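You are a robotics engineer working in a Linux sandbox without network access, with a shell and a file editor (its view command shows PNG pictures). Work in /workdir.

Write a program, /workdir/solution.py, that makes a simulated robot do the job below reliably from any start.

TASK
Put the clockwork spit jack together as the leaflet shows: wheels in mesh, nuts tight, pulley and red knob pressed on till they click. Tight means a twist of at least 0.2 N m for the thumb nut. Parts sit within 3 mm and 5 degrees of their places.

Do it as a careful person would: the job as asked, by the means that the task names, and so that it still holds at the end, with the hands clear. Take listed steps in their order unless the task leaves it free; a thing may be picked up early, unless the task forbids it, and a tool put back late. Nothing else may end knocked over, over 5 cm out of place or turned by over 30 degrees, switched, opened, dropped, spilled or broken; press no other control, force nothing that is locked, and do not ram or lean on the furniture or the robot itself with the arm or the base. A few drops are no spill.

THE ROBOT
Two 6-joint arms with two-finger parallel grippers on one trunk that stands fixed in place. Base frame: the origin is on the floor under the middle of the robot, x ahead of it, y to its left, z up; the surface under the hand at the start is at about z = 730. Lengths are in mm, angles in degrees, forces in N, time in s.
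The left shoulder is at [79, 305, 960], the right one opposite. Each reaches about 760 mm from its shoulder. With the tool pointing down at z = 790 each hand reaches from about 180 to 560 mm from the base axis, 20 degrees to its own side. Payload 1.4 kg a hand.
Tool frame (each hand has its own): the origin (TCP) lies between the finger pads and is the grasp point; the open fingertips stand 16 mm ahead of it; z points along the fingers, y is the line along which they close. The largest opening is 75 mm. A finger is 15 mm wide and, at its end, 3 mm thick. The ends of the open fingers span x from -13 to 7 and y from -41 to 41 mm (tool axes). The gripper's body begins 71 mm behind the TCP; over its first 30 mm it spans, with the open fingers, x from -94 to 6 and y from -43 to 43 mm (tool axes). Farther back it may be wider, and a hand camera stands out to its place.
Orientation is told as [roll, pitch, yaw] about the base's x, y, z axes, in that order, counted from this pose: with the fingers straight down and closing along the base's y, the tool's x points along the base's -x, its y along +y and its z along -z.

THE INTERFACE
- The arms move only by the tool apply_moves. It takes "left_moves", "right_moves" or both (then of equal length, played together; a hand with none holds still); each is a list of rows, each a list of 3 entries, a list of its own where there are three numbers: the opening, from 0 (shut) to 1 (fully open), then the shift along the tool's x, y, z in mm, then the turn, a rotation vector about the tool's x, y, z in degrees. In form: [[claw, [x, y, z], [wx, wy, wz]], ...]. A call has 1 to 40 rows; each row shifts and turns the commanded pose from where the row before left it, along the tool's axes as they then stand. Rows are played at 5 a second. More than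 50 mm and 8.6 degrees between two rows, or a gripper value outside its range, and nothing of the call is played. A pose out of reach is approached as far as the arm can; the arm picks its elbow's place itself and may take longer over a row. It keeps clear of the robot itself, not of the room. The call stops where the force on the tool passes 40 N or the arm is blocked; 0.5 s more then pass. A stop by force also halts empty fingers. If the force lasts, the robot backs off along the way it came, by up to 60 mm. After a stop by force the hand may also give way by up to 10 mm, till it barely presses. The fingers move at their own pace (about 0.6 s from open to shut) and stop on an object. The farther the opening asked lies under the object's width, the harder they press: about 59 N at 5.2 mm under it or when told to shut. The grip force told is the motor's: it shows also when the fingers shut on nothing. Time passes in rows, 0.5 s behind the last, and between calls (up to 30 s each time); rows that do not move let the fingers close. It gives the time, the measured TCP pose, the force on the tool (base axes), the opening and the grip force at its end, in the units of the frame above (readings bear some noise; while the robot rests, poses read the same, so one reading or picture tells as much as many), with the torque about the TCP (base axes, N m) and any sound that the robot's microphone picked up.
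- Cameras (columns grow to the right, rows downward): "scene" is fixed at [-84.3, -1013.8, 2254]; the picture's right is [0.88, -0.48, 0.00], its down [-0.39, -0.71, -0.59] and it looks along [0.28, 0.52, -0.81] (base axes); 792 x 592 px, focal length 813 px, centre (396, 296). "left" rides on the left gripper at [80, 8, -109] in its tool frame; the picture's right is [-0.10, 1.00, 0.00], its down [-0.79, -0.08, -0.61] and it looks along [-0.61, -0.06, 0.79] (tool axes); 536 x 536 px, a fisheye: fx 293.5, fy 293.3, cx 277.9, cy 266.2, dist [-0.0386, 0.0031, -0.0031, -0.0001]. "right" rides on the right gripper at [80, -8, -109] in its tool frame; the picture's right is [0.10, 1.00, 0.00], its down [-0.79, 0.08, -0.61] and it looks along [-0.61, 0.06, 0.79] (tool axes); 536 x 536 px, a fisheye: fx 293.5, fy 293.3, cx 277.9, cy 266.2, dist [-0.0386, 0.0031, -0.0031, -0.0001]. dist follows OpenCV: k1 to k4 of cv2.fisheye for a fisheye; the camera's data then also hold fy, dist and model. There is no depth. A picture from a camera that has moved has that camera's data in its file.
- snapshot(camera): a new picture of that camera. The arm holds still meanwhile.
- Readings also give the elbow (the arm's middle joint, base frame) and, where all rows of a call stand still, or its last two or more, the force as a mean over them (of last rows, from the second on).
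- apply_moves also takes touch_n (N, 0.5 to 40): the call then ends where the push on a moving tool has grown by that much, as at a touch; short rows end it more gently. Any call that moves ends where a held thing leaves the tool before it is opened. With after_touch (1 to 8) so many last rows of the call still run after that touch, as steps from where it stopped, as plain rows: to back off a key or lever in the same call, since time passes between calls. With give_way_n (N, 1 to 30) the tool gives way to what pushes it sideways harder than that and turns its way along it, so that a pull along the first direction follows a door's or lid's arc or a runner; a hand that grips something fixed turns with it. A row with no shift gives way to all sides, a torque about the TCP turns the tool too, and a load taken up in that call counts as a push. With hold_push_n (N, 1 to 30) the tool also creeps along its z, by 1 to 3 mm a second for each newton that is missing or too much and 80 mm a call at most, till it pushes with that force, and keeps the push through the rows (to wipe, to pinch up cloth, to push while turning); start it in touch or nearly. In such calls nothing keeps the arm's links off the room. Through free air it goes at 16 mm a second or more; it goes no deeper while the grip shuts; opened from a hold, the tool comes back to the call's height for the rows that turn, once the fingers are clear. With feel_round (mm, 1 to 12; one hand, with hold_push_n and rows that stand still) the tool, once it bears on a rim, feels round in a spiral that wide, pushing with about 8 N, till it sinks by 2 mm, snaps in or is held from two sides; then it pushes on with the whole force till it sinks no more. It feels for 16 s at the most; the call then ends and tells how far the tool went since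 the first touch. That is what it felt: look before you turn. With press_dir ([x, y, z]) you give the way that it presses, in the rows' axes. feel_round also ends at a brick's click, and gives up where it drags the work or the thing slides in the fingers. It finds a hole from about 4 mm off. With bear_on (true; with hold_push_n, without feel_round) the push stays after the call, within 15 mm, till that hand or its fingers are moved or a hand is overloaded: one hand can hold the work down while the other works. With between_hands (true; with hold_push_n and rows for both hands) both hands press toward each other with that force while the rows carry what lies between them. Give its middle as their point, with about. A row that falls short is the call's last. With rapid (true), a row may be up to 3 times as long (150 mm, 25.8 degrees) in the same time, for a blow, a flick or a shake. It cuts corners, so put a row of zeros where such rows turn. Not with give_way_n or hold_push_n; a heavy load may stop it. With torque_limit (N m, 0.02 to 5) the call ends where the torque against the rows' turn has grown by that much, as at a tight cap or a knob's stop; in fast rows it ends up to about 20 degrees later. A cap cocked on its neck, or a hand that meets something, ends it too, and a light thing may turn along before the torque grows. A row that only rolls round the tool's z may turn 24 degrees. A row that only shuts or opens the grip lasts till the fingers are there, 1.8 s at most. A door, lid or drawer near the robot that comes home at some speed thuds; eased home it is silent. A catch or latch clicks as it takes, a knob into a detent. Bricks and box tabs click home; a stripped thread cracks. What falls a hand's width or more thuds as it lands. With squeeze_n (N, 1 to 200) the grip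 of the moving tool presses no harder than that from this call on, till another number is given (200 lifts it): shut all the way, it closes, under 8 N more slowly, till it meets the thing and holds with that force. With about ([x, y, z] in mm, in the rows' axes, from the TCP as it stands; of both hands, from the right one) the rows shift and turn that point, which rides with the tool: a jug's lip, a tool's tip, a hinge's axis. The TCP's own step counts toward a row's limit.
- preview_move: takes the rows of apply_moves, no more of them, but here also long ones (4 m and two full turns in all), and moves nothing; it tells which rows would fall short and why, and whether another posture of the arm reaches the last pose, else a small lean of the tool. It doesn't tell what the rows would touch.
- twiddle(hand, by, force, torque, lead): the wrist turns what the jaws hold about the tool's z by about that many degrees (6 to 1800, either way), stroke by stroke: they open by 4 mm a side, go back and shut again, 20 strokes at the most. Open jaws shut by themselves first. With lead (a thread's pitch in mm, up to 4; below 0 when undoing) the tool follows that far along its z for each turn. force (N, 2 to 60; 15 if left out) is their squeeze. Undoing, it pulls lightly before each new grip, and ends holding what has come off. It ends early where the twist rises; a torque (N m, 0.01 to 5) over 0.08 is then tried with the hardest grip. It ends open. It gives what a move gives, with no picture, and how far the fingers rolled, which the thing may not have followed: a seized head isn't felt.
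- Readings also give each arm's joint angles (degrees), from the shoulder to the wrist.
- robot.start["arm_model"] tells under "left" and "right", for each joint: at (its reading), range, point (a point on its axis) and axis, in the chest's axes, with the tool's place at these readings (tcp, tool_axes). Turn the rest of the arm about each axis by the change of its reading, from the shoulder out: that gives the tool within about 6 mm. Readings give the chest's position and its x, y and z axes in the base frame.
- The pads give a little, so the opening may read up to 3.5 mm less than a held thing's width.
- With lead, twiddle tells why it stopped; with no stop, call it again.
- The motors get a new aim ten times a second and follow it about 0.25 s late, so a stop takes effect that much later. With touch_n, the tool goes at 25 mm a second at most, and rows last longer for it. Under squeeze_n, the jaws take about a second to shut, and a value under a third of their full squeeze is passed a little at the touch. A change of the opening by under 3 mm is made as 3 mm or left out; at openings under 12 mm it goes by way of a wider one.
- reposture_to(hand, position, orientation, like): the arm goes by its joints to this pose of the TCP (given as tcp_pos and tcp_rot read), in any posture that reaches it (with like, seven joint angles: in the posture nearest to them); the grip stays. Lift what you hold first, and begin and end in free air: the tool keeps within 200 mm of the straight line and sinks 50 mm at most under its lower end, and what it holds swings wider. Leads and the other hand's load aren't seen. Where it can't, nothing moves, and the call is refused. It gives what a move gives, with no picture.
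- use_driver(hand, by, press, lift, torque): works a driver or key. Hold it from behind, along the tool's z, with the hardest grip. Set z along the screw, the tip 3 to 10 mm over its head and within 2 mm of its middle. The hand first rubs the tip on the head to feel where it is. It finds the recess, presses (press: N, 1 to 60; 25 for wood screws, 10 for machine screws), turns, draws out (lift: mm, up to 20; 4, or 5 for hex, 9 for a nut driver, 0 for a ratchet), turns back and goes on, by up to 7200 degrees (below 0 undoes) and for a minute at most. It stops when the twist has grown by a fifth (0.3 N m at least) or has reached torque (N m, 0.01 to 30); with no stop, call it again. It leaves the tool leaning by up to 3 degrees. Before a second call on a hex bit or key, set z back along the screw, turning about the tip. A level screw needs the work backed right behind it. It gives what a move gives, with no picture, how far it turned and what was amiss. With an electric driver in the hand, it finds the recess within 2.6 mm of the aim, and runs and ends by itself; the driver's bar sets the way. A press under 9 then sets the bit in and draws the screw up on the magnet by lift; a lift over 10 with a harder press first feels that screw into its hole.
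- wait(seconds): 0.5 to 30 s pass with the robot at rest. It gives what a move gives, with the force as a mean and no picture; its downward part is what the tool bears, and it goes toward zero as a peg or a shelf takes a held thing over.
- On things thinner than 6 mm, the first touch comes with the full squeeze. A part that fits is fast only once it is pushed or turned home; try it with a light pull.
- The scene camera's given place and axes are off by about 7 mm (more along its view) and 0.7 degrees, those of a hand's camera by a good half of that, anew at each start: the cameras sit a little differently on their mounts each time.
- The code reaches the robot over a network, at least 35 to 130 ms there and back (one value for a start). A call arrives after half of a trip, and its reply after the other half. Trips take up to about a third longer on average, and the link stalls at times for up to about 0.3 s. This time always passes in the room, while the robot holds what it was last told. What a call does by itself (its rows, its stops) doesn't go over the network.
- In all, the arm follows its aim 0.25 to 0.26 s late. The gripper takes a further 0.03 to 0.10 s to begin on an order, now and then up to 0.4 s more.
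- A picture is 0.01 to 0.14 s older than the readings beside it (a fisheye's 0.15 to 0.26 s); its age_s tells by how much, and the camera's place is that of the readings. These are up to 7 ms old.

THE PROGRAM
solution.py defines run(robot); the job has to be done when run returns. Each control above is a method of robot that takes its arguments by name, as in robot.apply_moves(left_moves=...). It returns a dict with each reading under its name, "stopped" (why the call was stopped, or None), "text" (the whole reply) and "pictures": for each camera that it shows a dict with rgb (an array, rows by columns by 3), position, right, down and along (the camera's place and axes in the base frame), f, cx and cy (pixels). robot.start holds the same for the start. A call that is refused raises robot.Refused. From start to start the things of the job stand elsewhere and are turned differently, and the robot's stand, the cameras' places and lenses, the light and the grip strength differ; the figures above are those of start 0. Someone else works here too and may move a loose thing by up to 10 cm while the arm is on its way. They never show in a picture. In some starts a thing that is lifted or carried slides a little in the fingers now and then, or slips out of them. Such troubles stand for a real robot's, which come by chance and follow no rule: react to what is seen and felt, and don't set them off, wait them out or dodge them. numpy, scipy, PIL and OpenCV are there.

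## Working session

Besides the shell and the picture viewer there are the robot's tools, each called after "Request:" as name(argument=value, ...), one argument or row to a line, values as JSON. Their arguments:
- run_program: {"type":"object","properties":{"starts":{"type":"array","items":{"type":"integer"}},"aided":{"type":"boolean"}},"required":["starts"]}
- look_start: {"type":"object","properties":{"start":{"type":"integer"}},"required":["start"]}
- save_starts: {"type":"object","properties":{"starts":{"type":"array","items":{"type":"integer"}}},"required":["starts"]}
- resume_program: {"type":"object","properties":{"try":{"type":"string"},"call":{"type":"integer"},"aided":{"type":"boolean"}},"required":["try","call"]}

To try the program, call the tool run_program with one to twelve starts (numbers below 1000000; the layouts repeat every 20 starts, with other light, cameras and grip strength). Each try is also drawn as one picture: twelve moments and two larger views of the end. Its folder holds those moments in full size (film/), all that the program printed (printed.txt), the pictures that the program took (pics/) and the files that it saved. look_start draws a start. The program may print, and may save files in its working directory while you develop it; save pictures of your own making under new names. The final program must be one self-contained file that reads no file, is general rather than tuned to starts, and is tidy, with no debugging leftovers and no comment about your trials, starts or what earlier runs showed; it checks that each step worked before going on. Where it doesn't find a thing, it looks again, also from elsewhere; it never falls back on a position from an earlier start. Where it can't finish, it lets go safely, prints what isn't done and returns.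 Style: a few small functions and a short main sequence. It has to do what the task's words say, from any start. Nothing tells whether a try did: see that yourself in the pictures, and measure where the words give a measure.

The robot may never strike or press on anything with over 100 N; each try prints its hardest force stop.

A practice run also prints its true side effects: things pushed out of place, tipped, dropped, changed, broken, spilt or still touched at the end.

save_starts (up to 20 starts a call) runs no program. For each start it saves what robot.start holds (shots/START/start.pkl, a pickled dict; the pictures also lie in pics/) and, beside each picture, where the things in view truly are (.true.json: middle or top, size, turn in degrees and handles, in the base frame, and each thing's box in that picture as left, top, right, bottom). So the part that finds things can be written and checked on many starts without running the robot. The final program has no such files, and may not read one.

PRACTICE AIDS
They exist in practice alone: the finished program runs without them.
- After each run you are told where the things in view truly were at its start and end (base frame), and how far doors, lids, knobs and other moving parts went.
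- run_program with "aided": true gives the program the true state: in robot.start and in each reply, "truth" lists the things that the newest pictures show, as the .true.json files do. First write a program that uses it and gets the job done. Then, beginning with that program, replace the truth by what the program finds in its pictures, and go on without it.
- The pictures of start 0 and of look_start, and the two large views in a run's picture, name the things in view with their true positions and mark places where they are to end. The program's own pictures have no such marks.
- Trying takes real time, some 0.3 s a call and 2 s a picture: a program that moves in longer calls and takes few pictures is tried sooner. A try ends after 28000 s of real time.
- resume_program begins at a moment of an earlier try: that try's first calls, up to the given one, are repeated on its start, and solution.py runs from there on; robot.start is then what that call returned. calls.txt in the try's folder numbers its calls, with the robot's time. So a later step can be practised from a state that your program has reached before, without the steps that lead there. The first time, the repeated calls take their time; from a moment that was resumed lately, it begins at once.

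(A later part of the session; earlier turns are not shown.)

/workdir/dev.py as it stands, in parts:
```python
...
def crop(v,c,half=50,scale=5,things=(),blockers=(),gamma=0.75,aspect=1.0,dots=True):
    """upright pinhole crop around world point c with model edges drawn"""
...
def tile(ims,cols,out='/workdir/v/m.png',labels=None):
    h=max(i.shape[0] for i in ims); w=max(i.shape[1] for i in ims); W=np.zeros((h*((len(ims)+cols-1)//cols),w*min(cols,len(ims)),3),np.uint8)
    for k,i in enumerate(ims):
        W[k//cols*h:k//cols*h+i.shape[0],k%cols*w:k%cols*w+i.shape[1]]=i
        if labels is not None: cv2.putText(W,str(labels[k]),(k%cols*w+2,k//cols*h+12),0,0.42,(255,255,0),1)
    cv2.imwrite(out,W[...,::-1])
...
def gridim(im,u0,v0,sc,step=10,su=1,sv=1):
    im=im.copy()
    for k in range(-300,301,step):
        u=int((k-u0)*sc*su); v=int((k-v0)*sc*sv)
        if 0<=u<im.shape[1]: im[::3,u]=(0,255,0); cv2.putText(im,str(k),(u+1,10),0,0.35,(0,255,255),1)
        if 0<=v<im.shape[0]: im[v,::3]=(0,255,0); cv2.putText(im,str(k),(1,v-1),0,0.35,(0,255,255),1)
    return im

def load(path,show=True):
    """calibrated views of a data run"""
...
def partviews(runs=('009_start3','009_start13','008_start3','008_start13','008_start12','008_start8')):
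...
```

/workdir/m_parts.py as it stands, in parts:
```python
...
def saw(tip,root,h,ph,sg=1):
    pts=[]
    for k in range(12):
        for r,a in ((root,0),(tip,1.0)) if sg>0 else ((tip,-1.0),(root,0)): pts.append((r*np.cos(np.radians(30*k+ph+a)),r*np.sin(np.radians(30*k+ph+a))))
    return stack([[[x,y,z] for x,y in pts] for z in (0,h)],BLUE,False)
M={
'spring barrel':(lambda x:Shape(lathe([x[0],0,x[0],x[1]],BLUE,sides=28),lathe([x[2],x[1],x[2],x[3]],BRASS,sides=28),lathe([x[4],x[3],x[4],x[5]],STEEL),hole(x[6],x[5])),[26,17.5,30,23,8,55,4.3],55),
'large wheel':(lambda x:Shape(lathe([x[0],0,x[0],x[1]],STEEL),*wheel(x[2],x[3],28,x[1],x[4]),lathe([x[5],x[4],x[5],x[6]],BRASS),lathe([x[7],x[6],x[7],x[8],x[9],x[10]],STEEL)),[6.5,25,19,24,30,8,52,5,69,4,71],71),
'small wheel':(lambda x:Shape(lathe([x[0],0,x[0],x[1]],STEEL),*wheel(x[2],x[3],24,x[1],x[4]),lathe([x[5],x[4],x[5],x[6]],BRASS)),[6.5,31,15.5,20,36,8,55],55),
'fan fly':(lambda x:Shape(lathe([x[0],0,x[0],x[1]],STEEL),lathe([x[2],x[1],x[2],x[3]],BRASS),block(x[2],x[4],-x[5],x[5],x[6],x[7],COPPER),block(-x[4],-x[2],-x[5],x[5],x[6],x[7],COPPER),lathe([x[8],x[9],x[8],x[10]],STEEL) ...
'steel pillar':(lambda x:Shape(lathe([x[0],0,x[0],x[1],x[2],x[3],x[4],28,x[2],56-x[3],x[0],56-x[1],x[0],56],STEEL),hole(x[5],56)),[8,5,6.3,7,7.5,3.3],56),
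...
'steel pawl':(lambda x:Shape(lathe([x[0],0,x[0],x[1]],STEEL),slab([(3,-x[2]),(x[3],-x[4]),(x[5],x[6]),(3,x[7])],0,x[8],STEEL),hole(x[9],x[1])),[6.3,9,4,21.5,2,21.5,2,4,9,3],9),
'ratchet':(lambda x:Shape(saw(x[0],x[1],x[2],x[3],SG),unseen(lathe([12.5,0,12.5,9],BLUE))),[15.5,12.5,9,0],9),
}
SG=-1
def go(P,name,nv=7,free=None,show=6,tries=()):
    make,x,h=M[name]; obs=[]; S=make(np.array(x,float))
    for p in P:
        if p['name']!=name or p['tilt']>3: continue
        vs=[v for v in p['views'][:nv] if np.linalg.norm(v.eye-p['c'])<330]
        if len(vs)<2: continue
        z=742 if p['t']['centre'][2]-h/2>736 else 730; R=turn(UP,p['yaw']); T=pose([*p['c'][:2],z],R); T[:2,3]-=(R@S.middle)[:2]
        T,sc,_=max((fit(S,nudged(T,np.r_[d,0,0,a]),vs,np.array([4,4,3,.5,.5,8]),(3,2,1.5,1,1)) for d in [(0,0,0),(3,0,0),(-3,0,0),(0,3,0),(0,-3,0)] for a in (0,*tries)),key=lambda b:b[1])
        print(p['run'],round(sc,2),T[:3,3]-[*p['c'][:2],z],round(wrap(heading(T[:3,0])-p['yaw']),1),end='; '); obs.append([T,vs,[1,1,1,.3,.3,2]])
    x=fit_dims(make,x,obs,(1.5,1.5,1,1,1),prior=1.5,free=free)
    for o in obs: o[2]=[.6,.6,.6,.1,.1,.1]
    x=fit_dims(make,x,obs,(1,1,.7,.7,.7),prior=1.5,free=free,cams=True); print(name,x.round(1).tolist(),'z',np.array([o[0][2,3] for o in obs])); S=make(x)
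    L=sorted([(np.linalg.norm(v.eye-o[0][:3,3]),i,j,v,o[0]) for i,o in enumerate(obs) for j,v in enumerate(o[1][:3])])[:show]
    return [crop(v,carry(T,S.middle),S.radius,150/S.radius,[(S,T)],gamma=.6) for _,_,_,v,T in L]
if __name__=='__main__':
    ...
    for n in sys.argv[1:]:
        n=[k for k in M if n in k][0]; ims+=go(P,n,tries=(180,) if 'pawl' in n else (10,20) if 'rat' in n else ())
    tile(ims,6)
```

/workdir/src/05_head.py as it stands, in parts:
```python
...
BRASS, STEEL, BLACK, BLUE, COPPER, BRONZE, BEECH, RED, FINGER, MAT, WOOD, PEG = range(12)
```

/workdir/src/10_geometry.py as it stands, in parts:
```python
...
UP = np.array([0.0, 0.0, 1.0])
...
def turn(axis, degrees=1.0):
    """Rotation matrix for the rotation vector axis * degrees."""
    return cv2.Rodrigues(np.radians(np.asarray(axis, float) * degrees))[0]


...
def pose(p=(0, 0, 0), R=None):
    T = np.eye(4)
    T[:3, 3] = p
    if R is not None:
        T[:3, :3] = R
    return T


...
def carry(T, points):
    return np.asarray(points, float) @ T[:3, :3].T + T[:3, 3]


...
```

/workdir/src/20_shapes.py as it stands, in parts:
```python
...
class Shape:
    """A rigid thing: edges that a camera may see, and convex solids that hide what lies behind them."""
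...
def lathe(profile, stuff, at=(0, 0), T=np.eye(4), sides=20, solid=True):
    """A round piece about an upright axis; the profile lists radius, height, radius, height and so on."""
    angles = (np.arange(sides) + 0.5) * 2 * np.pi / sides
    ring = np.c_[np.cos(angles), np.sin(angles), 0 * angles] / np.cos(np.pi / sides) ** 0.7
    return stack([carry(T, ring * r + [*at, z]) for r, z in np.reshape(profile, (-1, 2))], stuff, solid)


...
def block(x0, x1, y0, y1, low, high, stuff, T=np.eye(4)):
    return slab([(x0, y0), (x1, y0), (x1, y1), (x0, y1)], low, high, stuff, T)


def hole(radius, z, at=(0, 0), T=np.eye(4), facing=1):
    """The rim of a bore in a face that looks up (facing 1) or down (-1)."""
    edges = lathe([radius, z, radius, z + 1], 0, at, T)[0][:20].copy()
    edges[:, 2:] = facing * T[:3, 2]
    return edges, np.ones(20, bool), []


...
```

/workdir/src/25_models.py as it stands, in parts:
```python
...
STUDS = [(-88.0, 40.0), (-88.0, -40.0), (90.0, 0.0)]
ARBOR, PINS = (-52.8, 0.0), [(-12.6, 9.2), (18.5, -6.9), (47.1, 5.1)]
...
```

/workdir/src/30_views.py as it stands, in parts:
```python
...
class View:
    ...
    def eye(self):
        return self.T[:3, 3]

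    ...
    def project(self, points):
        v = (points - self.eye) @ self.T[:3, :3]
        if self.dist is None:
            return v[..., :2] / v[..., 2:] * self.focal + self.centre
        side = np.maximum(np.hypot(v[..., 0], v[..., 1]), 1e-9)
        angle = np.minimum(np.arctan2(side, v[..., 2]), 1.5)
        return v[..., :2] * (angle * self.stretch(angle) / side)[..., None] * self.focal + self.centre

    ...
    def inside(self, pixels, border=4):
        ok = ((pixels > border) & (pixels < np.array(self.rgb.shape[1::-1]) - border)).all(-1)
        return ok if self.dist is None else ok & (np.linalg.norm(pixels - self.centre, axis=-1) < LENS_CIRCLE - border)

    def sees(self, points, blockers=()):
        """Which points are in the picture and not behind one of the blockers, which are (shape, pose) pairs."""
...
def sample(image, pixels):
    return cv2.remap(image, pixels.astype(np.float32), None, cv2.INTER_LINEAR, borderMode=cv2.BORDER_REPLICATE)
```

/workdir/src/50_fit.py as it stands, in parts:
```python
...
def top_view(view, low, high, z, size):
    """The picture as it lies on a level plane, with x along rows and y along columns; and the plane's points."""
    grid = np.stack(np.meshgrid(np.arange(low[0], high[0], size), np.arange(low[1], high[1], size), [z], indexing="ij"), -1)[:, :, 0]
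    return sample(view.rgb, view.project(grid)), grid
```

View /workdir/v/a.png

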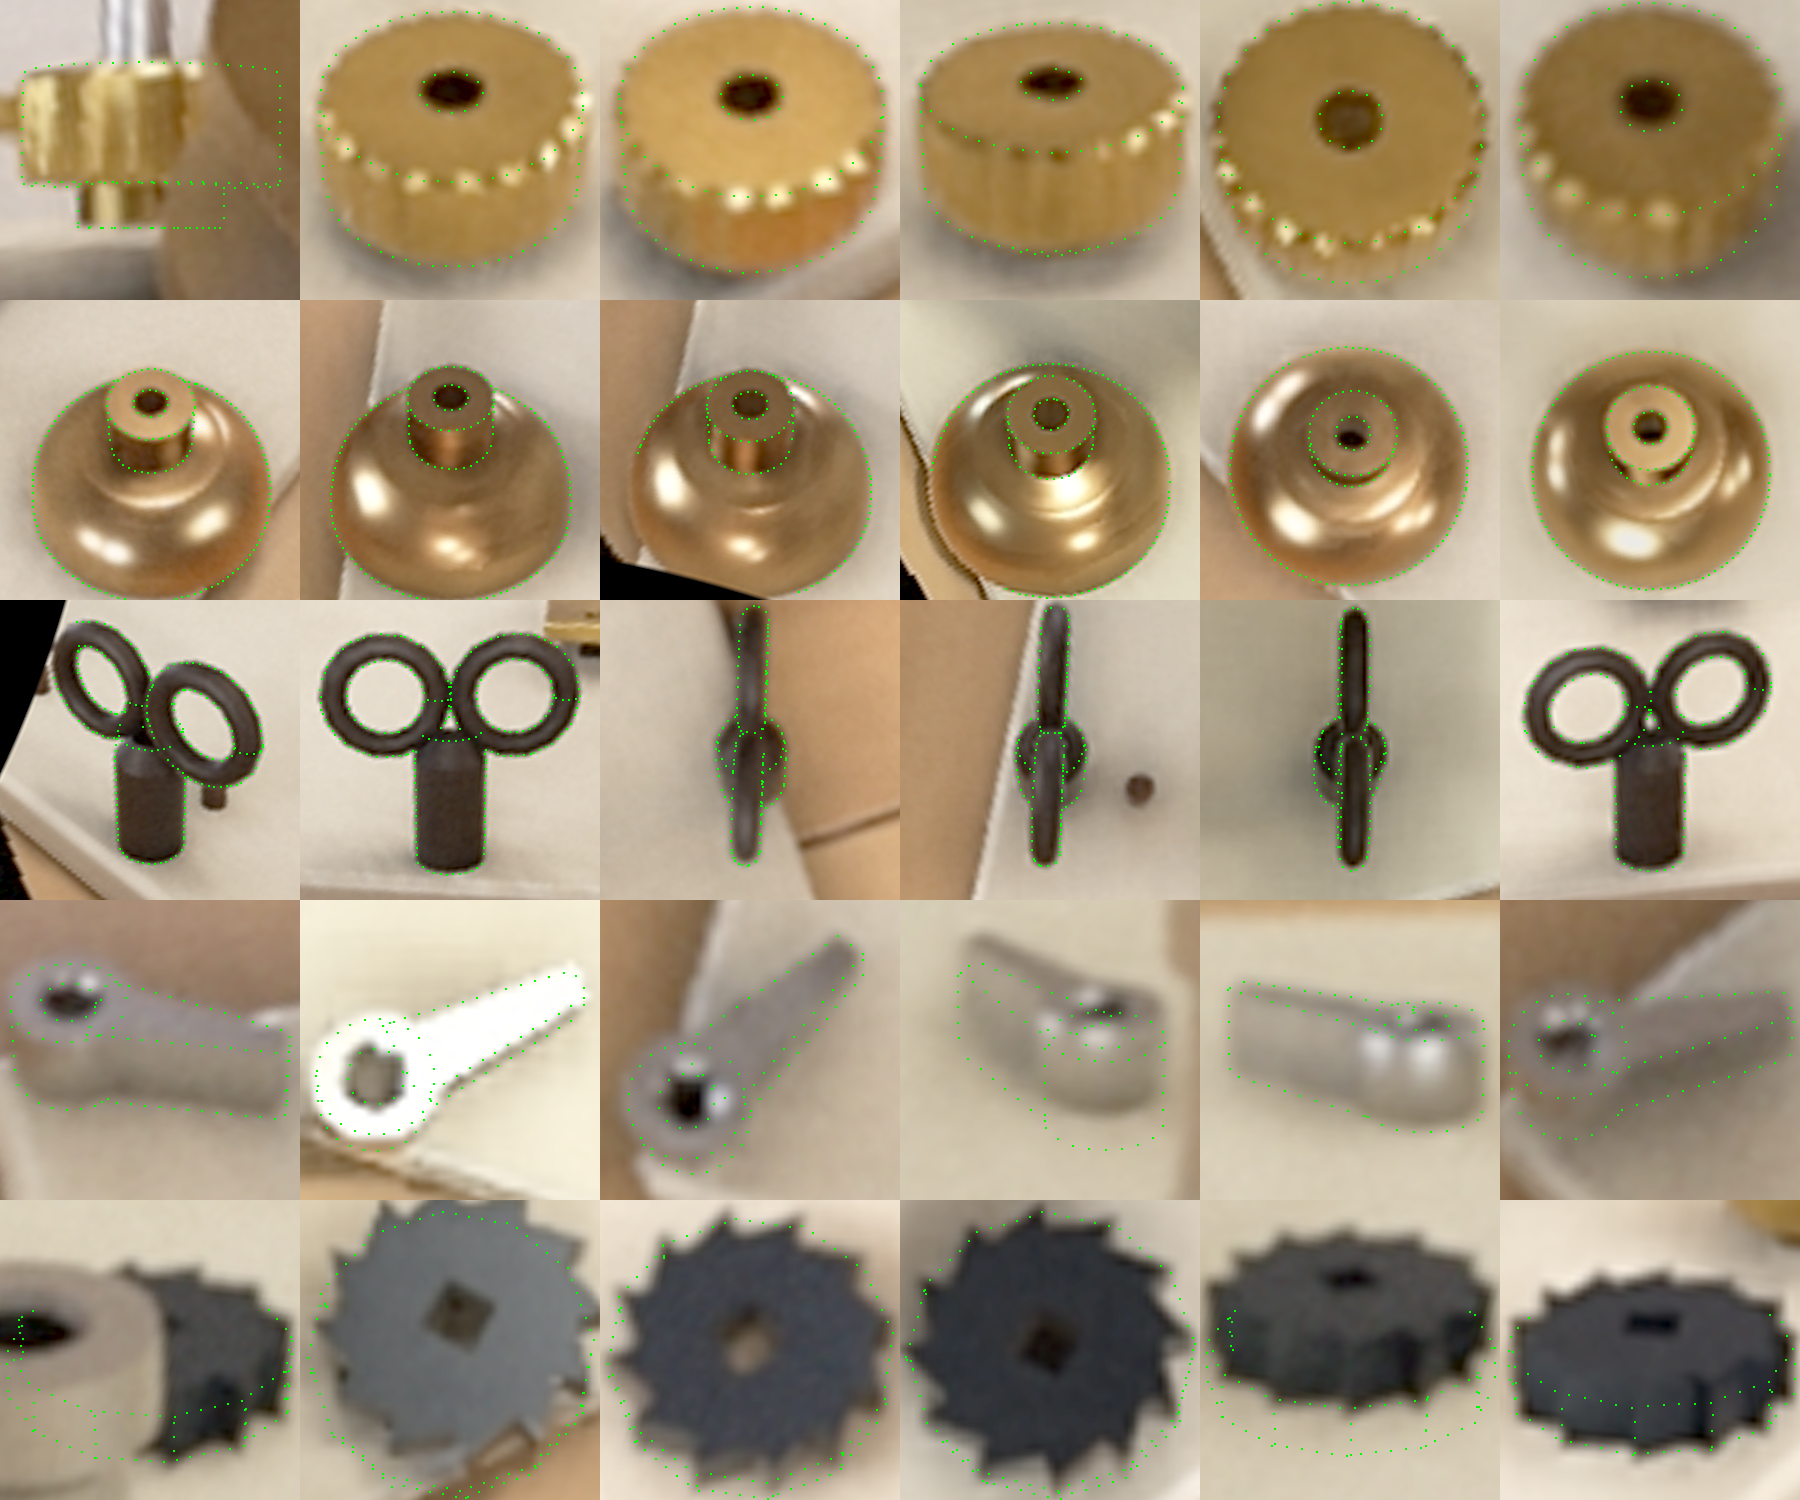

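View /workdir/v/m.png

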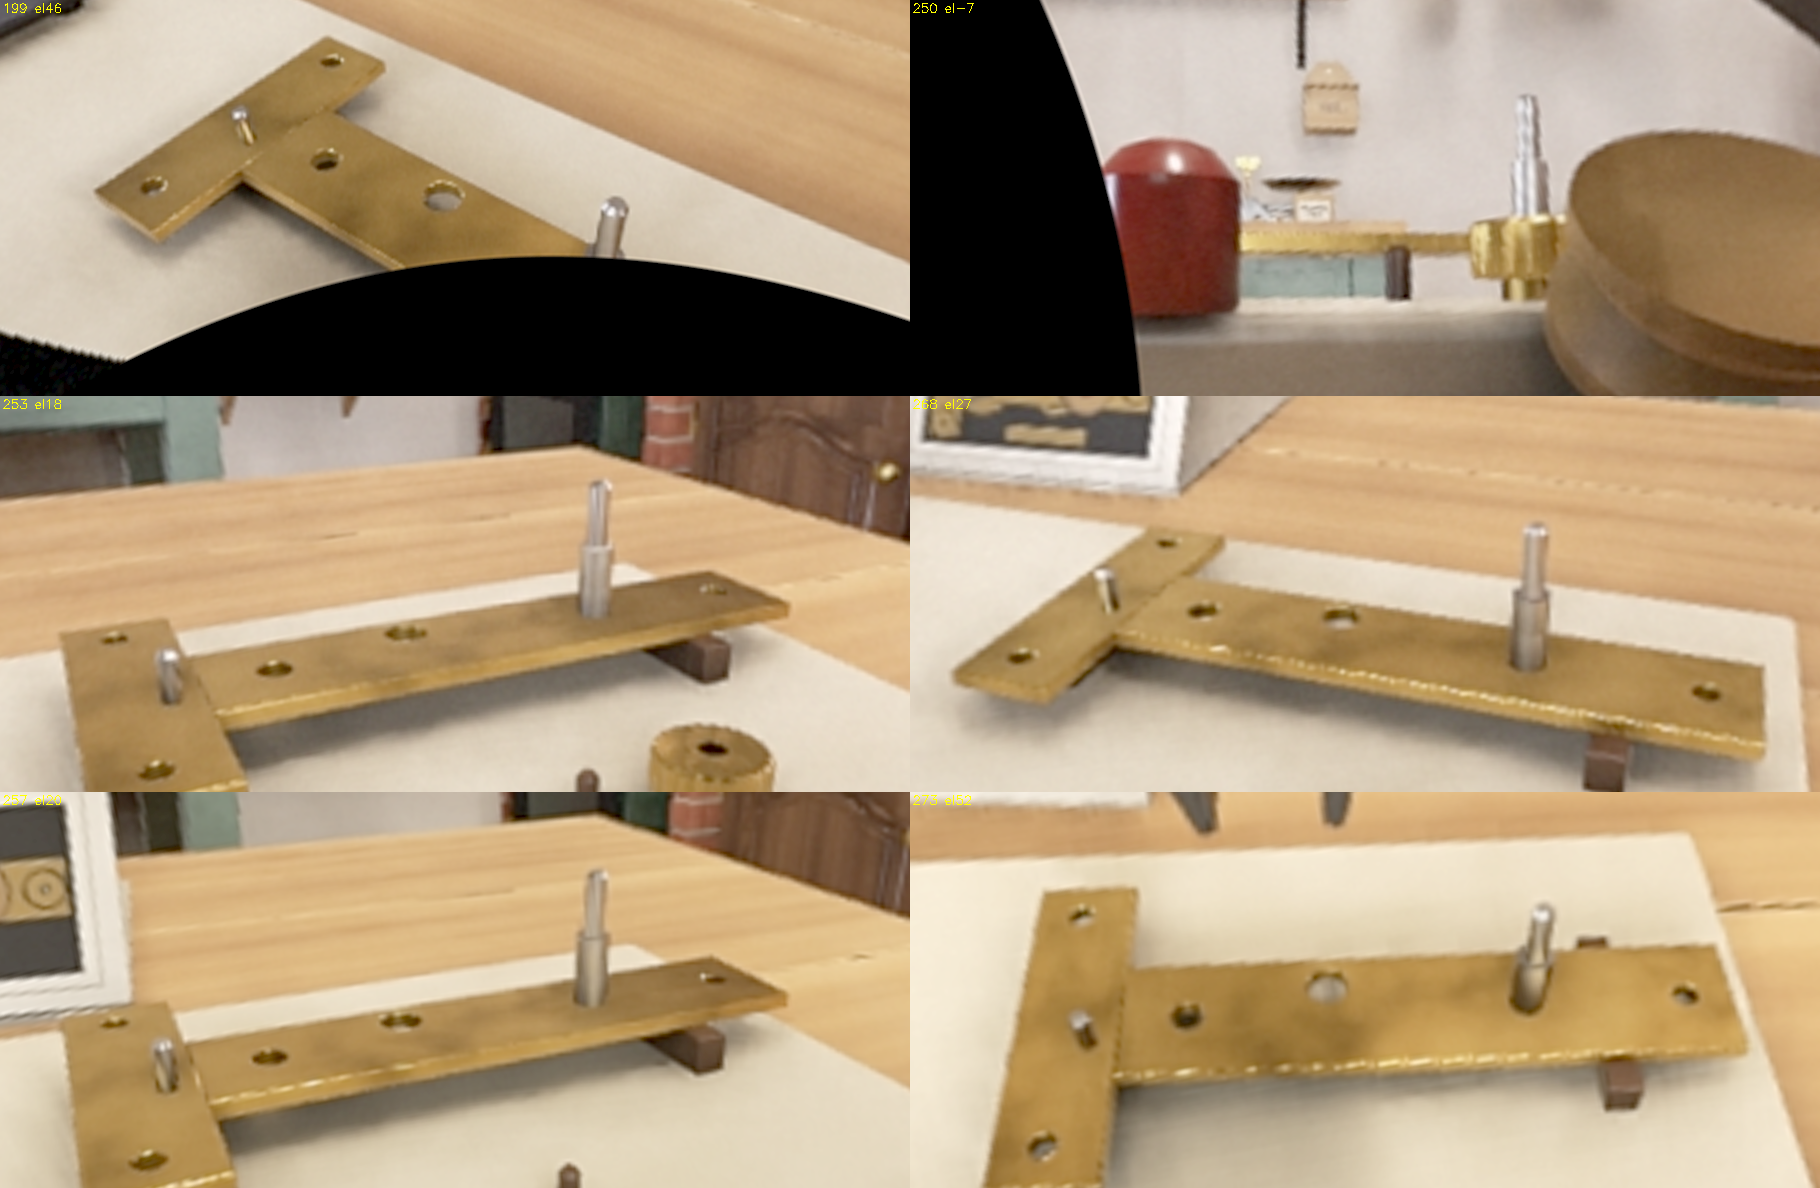

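```bash
cd /workdir && python3 - <<'E'
s=open('m_parts.py').read()
s=s.replace("SG=-1","SG=1").replace("saw(x[0],x[1],x[2],x[3],SG),","saw(x[0],x[1],x[2],x[3],SG),hole(x[4],x[2],sides=4),").replace("[15.5,12.5,9,0],9),","""[15.5,12.7,9,0,3.3],9),
'brass bridge':(lambda x:Shape(block(x[0],x[1],-x[2],x[2],0,x[3],BRASS),block(x[1],x[4],-x[5],x[6],0,x[3],BRASS),*[hole(x[7],x[3],a) for a in STUDS],hole(x[8],x[3],ARBOR),hole(x[9],x[3],PINS[0]),
   lathe([x[10],x[3],x[10],x[11],1.3,x[11]+1.5],STEEL,x[12:14],sides=12),lathe([x[14],x[3],x[14],x[15]],STEEL,x[16:18],sides=12),lathe([x[18],x[15],x[18],x[19],1.5,x[19]+1.7],STEEL,x[16:18],sides=12)),
   [-102,-75,52,4.5,104,17,17,3.5,4.5,5.7,2.5,17,-82,-6,4.3,24,47,0,2.8,43],45),""").replace("p['t']['centre'][2]-h/2>736 else 730","p['t']['centre'][2]-h/2>736 else 730; z=754 if 'bridge' in name else z").replace("tries=(180,) if 'pawl' in n else (10,20) if 'rat' in n else ()","tries=(180,) if 'pawl' in n else ()")
s=s.replace("crop(v,carry(T,S.middle),S.radius,150/S.radius,[(S,T)],gamma=.6)","(crop(v,carry(T,S.middle),S.radius,150/S.radius,[(S,T)],gamma=.6) if S.radius<90 else crop(v,carry(T,S.middle),50,4,[(S,T)],gamma=.6,aspect=2.3))").replace("tile(ims,6)","tile(ims,6 if ims[0].shape[1]<500 else 2)")
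open('m_parts.py','w').write(s)
s=open('src/20_shapes.py').read()
s=s.replace('''def hole(radius, z, at=(0, 0), T=np.eye(4), facing=1):''','''def hole(radius, z, at=(0, 0), facing=1, sides=20):''').replace("lathe([radius, z, radius, z + 1], 0, at, T)[0][:20].copy()","lathe([radius, z, radius, z + 1], 0, at, sides=sides)[0][:sides].copy()").replace("facing * T[:3, 2]","facing * UP").replace("np.ones(20, bool)","np.ones(sides, bool)")
open('src/20_shapes.py','w').write(s)
E
python3 m_parts.py bridge | tail -2; cp v/m.png v/a.png; cat > _t.py <<'E'
from dev import *
P=partviews(); ims=[]; lab=[]
for p in P:
    if p['name']=='ratchet' and p['tilt']<3:
        v=max(p['views'],key=lambda v:(v.eye-p['c'])[2]/np.linalg.norm(v.eye-p['c'])**2)
        im,g=top_view(v,(-22,-22),(22,22),0,.2); g=carry(pose(p['c']+[0,2.5,5],turn(UP,p['yaw'])),g); im=sample(v.rgb,v.project(g)).transpose(1,0,2)[::-1]; ims.append((255*(im/255)**.5).astype(np.uint8))
tile(ims,6)
E
python3 _t.py
```

```text
score 0.571627977433878 sd [0.07 0.06 0.06 0.04 0.1  0.05 0.06 0.06 0.08 0.07 0.07 0.26 0.1  0.15 0.06 0.19 0.08 0.12 0.06 0.2 ]
brass bridge [-102.1, -72.2, 51.6, 4.9, 104.2, 18.0, 18.9, 3.5, 4.5, 5.9, 2.6, 16.7, -80.3, -7.9, 3.3, 26.2, 45.7, -1.1, 1.4, 45.2] z [753.72 755.68 752.75 754.83 752.33 754.58]
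```

View /workdir/v/a.png

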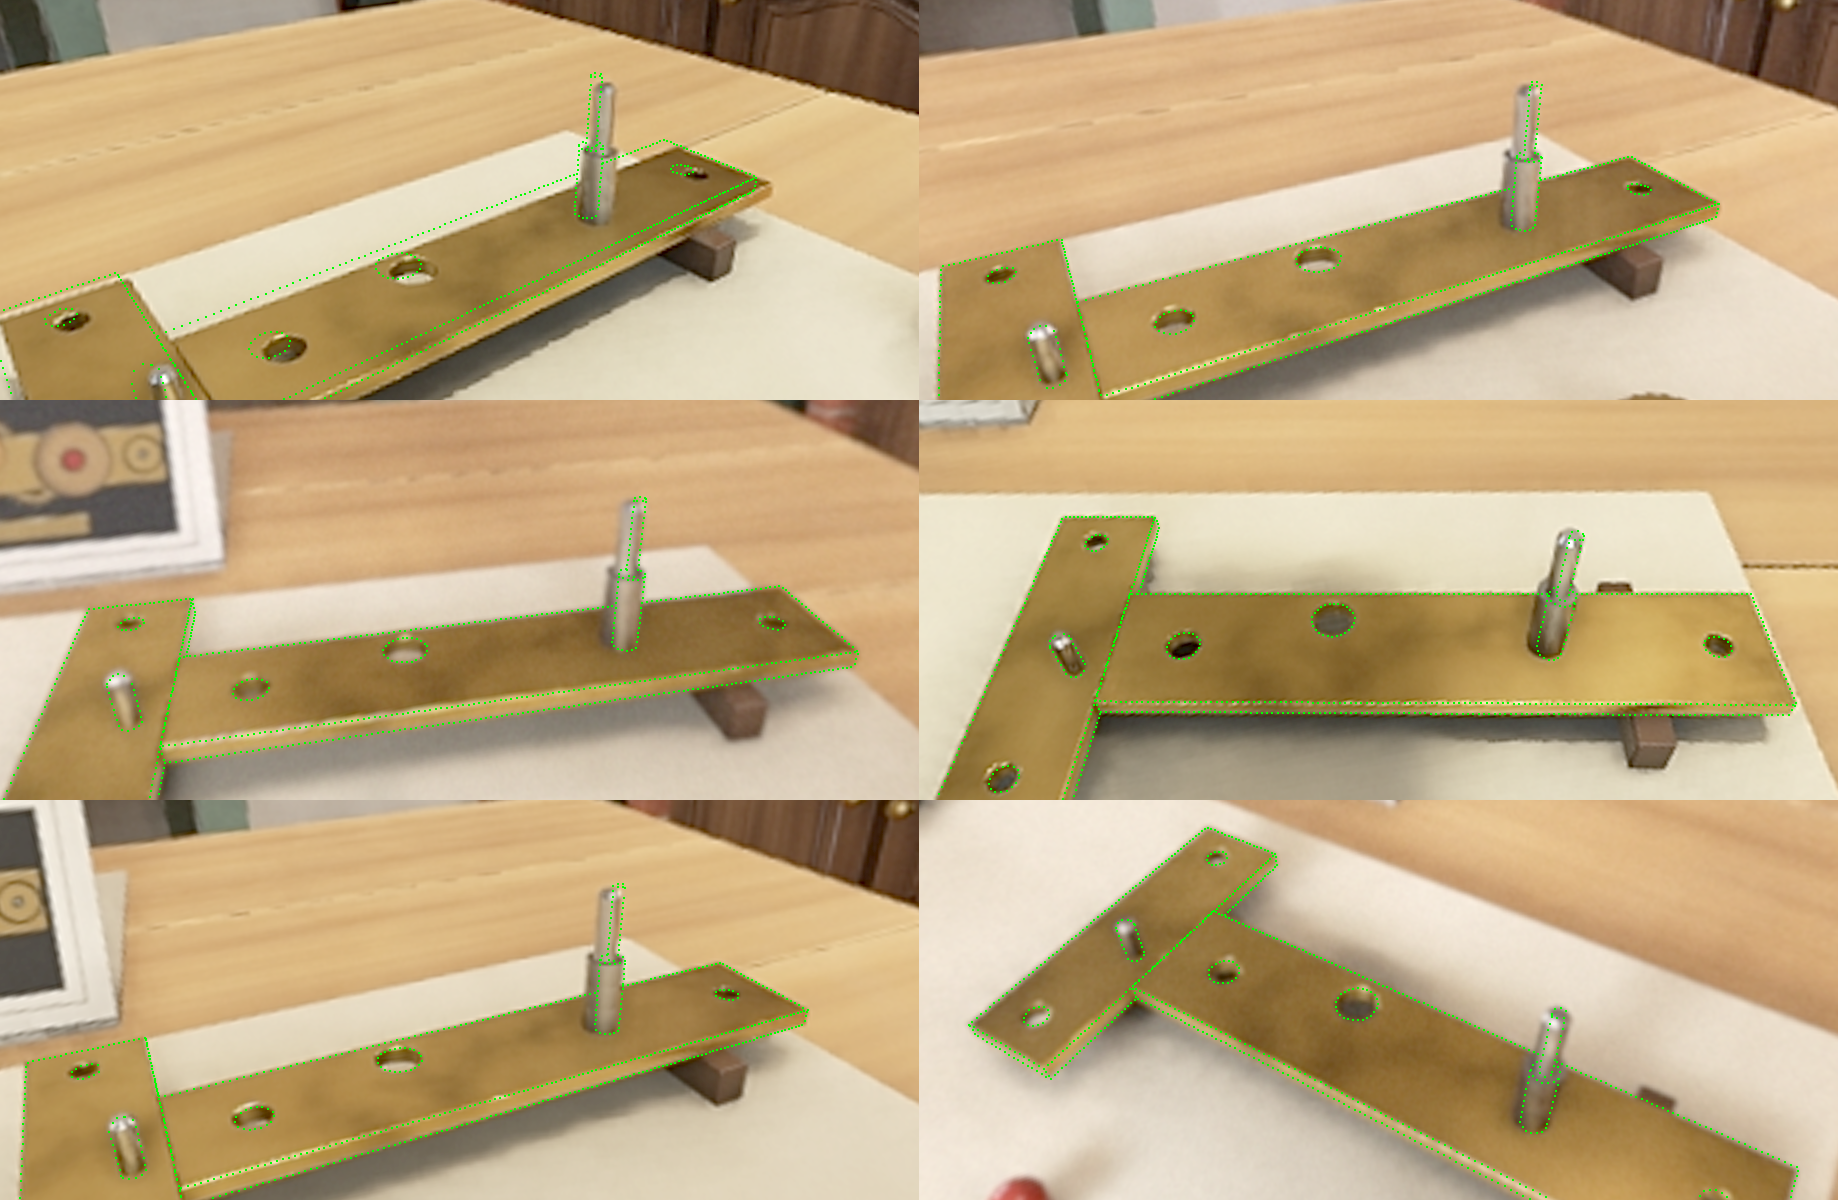

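View /workdir/v/m.png

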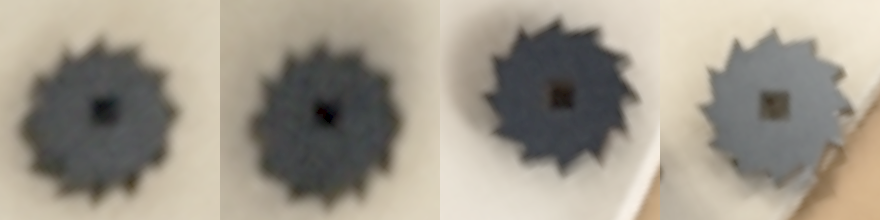

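```bash
cd /workdir && sed -i 's/\[-102,-75,52,4.5,104,17,17,3.5,4.5,5.7,2.5,17,-82,-6,4.3,24,47,0,2.8,43\]/[-102,-72.2,51.8,5,104,18.4,18.4,3.5,4.5,5.9,2.5,16.7,-80.5,-8,4.5,26,44.5,0,2.8,43]/; s/\[15.5,12.7,9,0,3.3\]/[15.8,12.9,9,0,3.3]/' m_parts.py && python3 m_parts.py bridge | tail -1;  python3 m_parts.py rat | tail -1; cat > _t.py <<'E'
from dev import *
ims=[]
for r in ('009_start3','009_start13','008_start8','008_start12'):
    st,log,A,F,S=load('runs/'+r,False); V=[l['v'] for l in log]
    lo=np.array([F[0,3]-200,F[1,3]-520]); acc=[]
    for v in V:
        im,g=top_view(v,lo,lo+[260,420],748,1.0); ok=v.sees(g.reshape(-1,3)).reshape(g.shape[:2]); d=np.linalg.norm(g-v.eye,axis=2); w=ok*((v.eye[2]-748)/d**2)**6
        acc.append((im*w[...,None],w))
    im=(sum(a for a,w in acc)/(sum(w for a,w in acc)[...,None]+1e-40)).astype(np.uint8); ims.append(gridim(cv2.resize(im,None,fx=2,fy=2),0,0,2,50)); print(r,lo)
tile(ims,2)
E
python3 _t.py
```

```text
brass bridge [-102.0, -72.1, 51.8, 4.8, 104.4, 18.2, 19.0, 3.5, 4.5, 5.9, 2.5, 16.5, -80.1, -8.1, 4.8, 26.2, 44.5, 0.1, 2.9, 44.1] z [753.68 755.67 752.93 754.74 752.44 755.56]
ratchet [15.8, 14.0, 7.5, -0.6, 3.3] z [744.11 747.39 743.05 739.51]
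009_start3 [ 299.26 -535.05]
009_start13 [ 311.01 -524.23]
008_start8 [ 357.55 -650.37]
008_start12 [ 312.3  -451.84]
```

View /workdir/v/m.png

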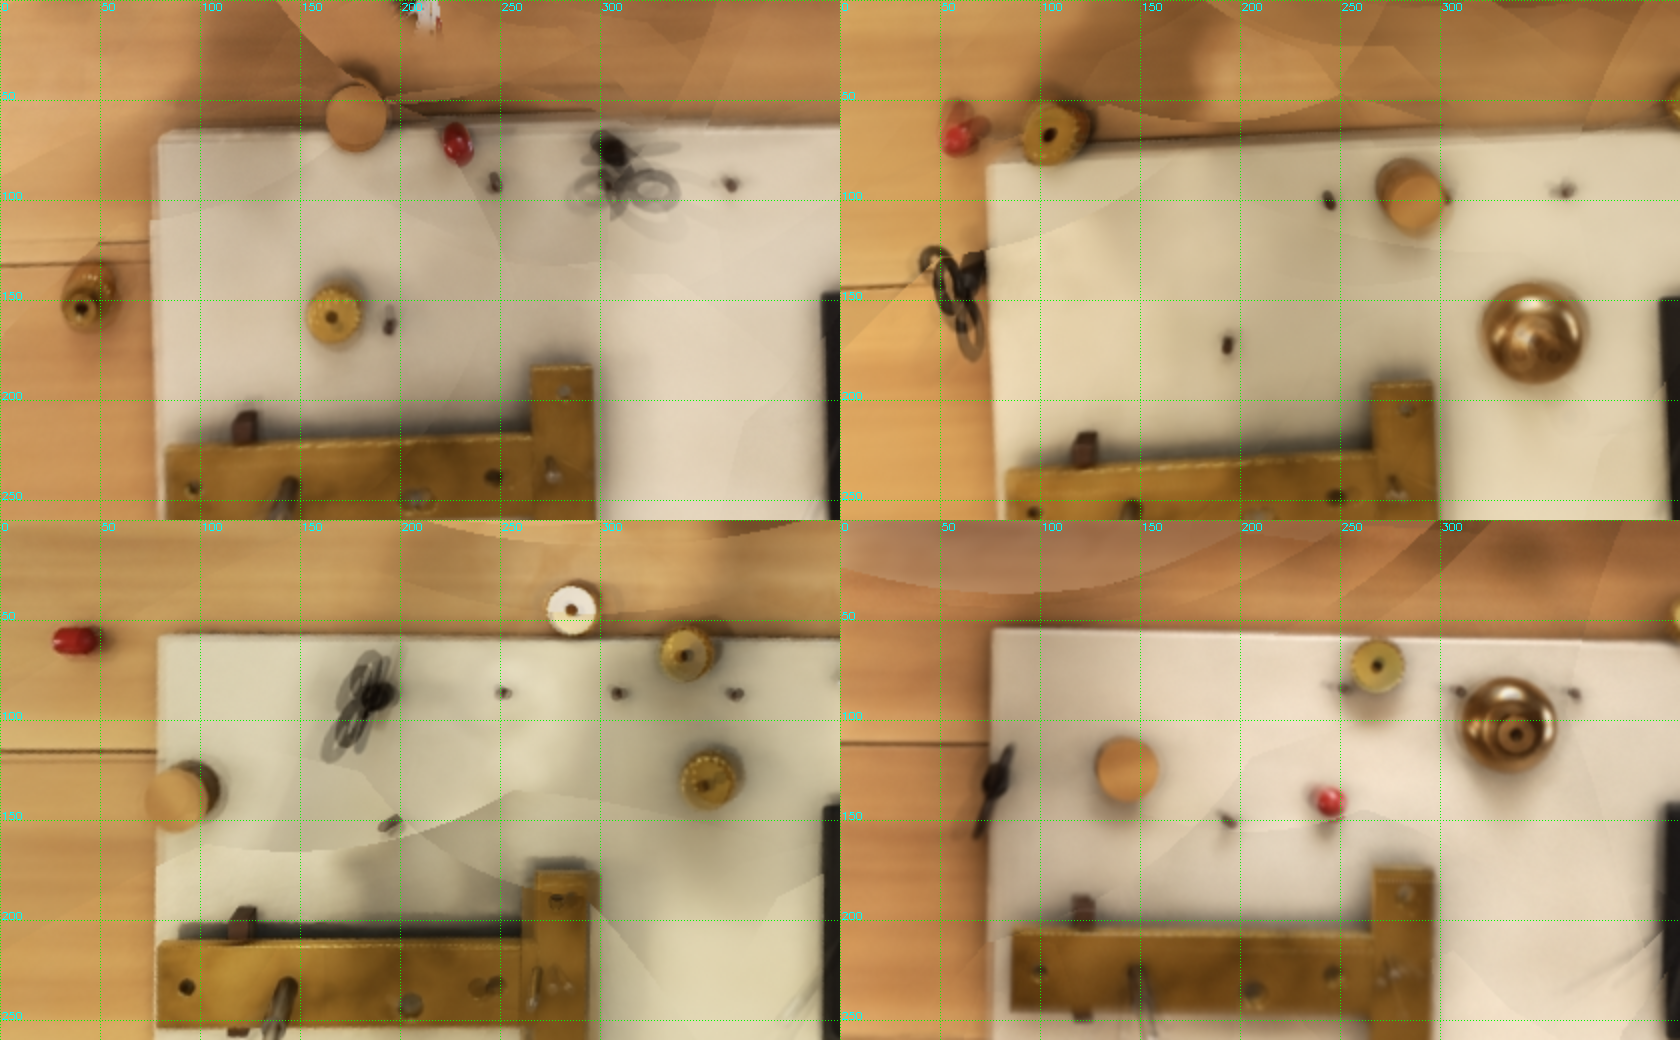

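```bash
cd /workdir && cat > _t.py <<'E'
from m_parts import *
M['pulley']=(lambda x:Shape(lathe([x[0],0,x[0],x[1],x[2],x[3],x[0],x[4],x[0],x[5]],BEECH,sides=24)),[15,2.5,11.5,6.5,10.5,13],13)
M['knob']=(lambda x:Shape(lathe([x[0],0,x[0],x[1],x[2],x[3],x[4],x[5]],RED)),[7,14,5,16.5,2,17.5],17)
P=[]
for r,L in (('009_start13',[('pulley',408,-241,742),('knob',373,-462,730)]),('008_start12',[('pulley',435,-309,742),('knob',453,-207,742)]),('009_start3',[('knob',368,-307,742)])):
    st,log,A,F,S=load('runs/'+r,False)
    for n,x,y,z in L:
        c=np.array([x,y,z+7.]); vs=sorted([l['v'] for l in log if l['v'].sees(c[None])[0] and l['v'].inside(l['v'].project(c),25)],key=lambda v:np.linalg.norm(v.eye-c))
        P.append(dict(run=r,name=n,c=c,yaw=0,tilt=0,views=vs,t=dict(centre=c)))
tile(go(P,'pulley')+go(P,'knob'),6)
E
python3 _t.py
```

```text
009_start13 0.6 [0.75 2.72 0.05] -0.8; 008_start12 0.6 [ 1.74  0.52 -5.3 ] 0.5; score 0.5892869431099447 sd [0.06 0.3  0.85 0.71 0.38 0.24]
score 0.7568329336159877 sd [0.04 0.17 0.58 0.52 0.15 0.16]
pulley [15.2, 0.1, 8.7, 4.8, 13.1, 13.1] z [742.06 736.1 ]
009_start13 0.19 [ 4.57  2.59 -0.97] -0.4; 008_start12 0.55 [-0.54  0.07 -6.18] 3.4; 009_start3 0.5 [ 3.73  0.13 -1.84] 0.2; score 0.5033435755330822 sd [0.1  0.51 0.79 0.75 1.39 0.73]
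score 0.594073776901463 sd [0.07 0.32 0.55 0.48 1.46 0.65]
knob [6.6, 12.0, 4.4, 14.8, 1.8, 15.5] z [730.56 734.66 740.9 ]
```

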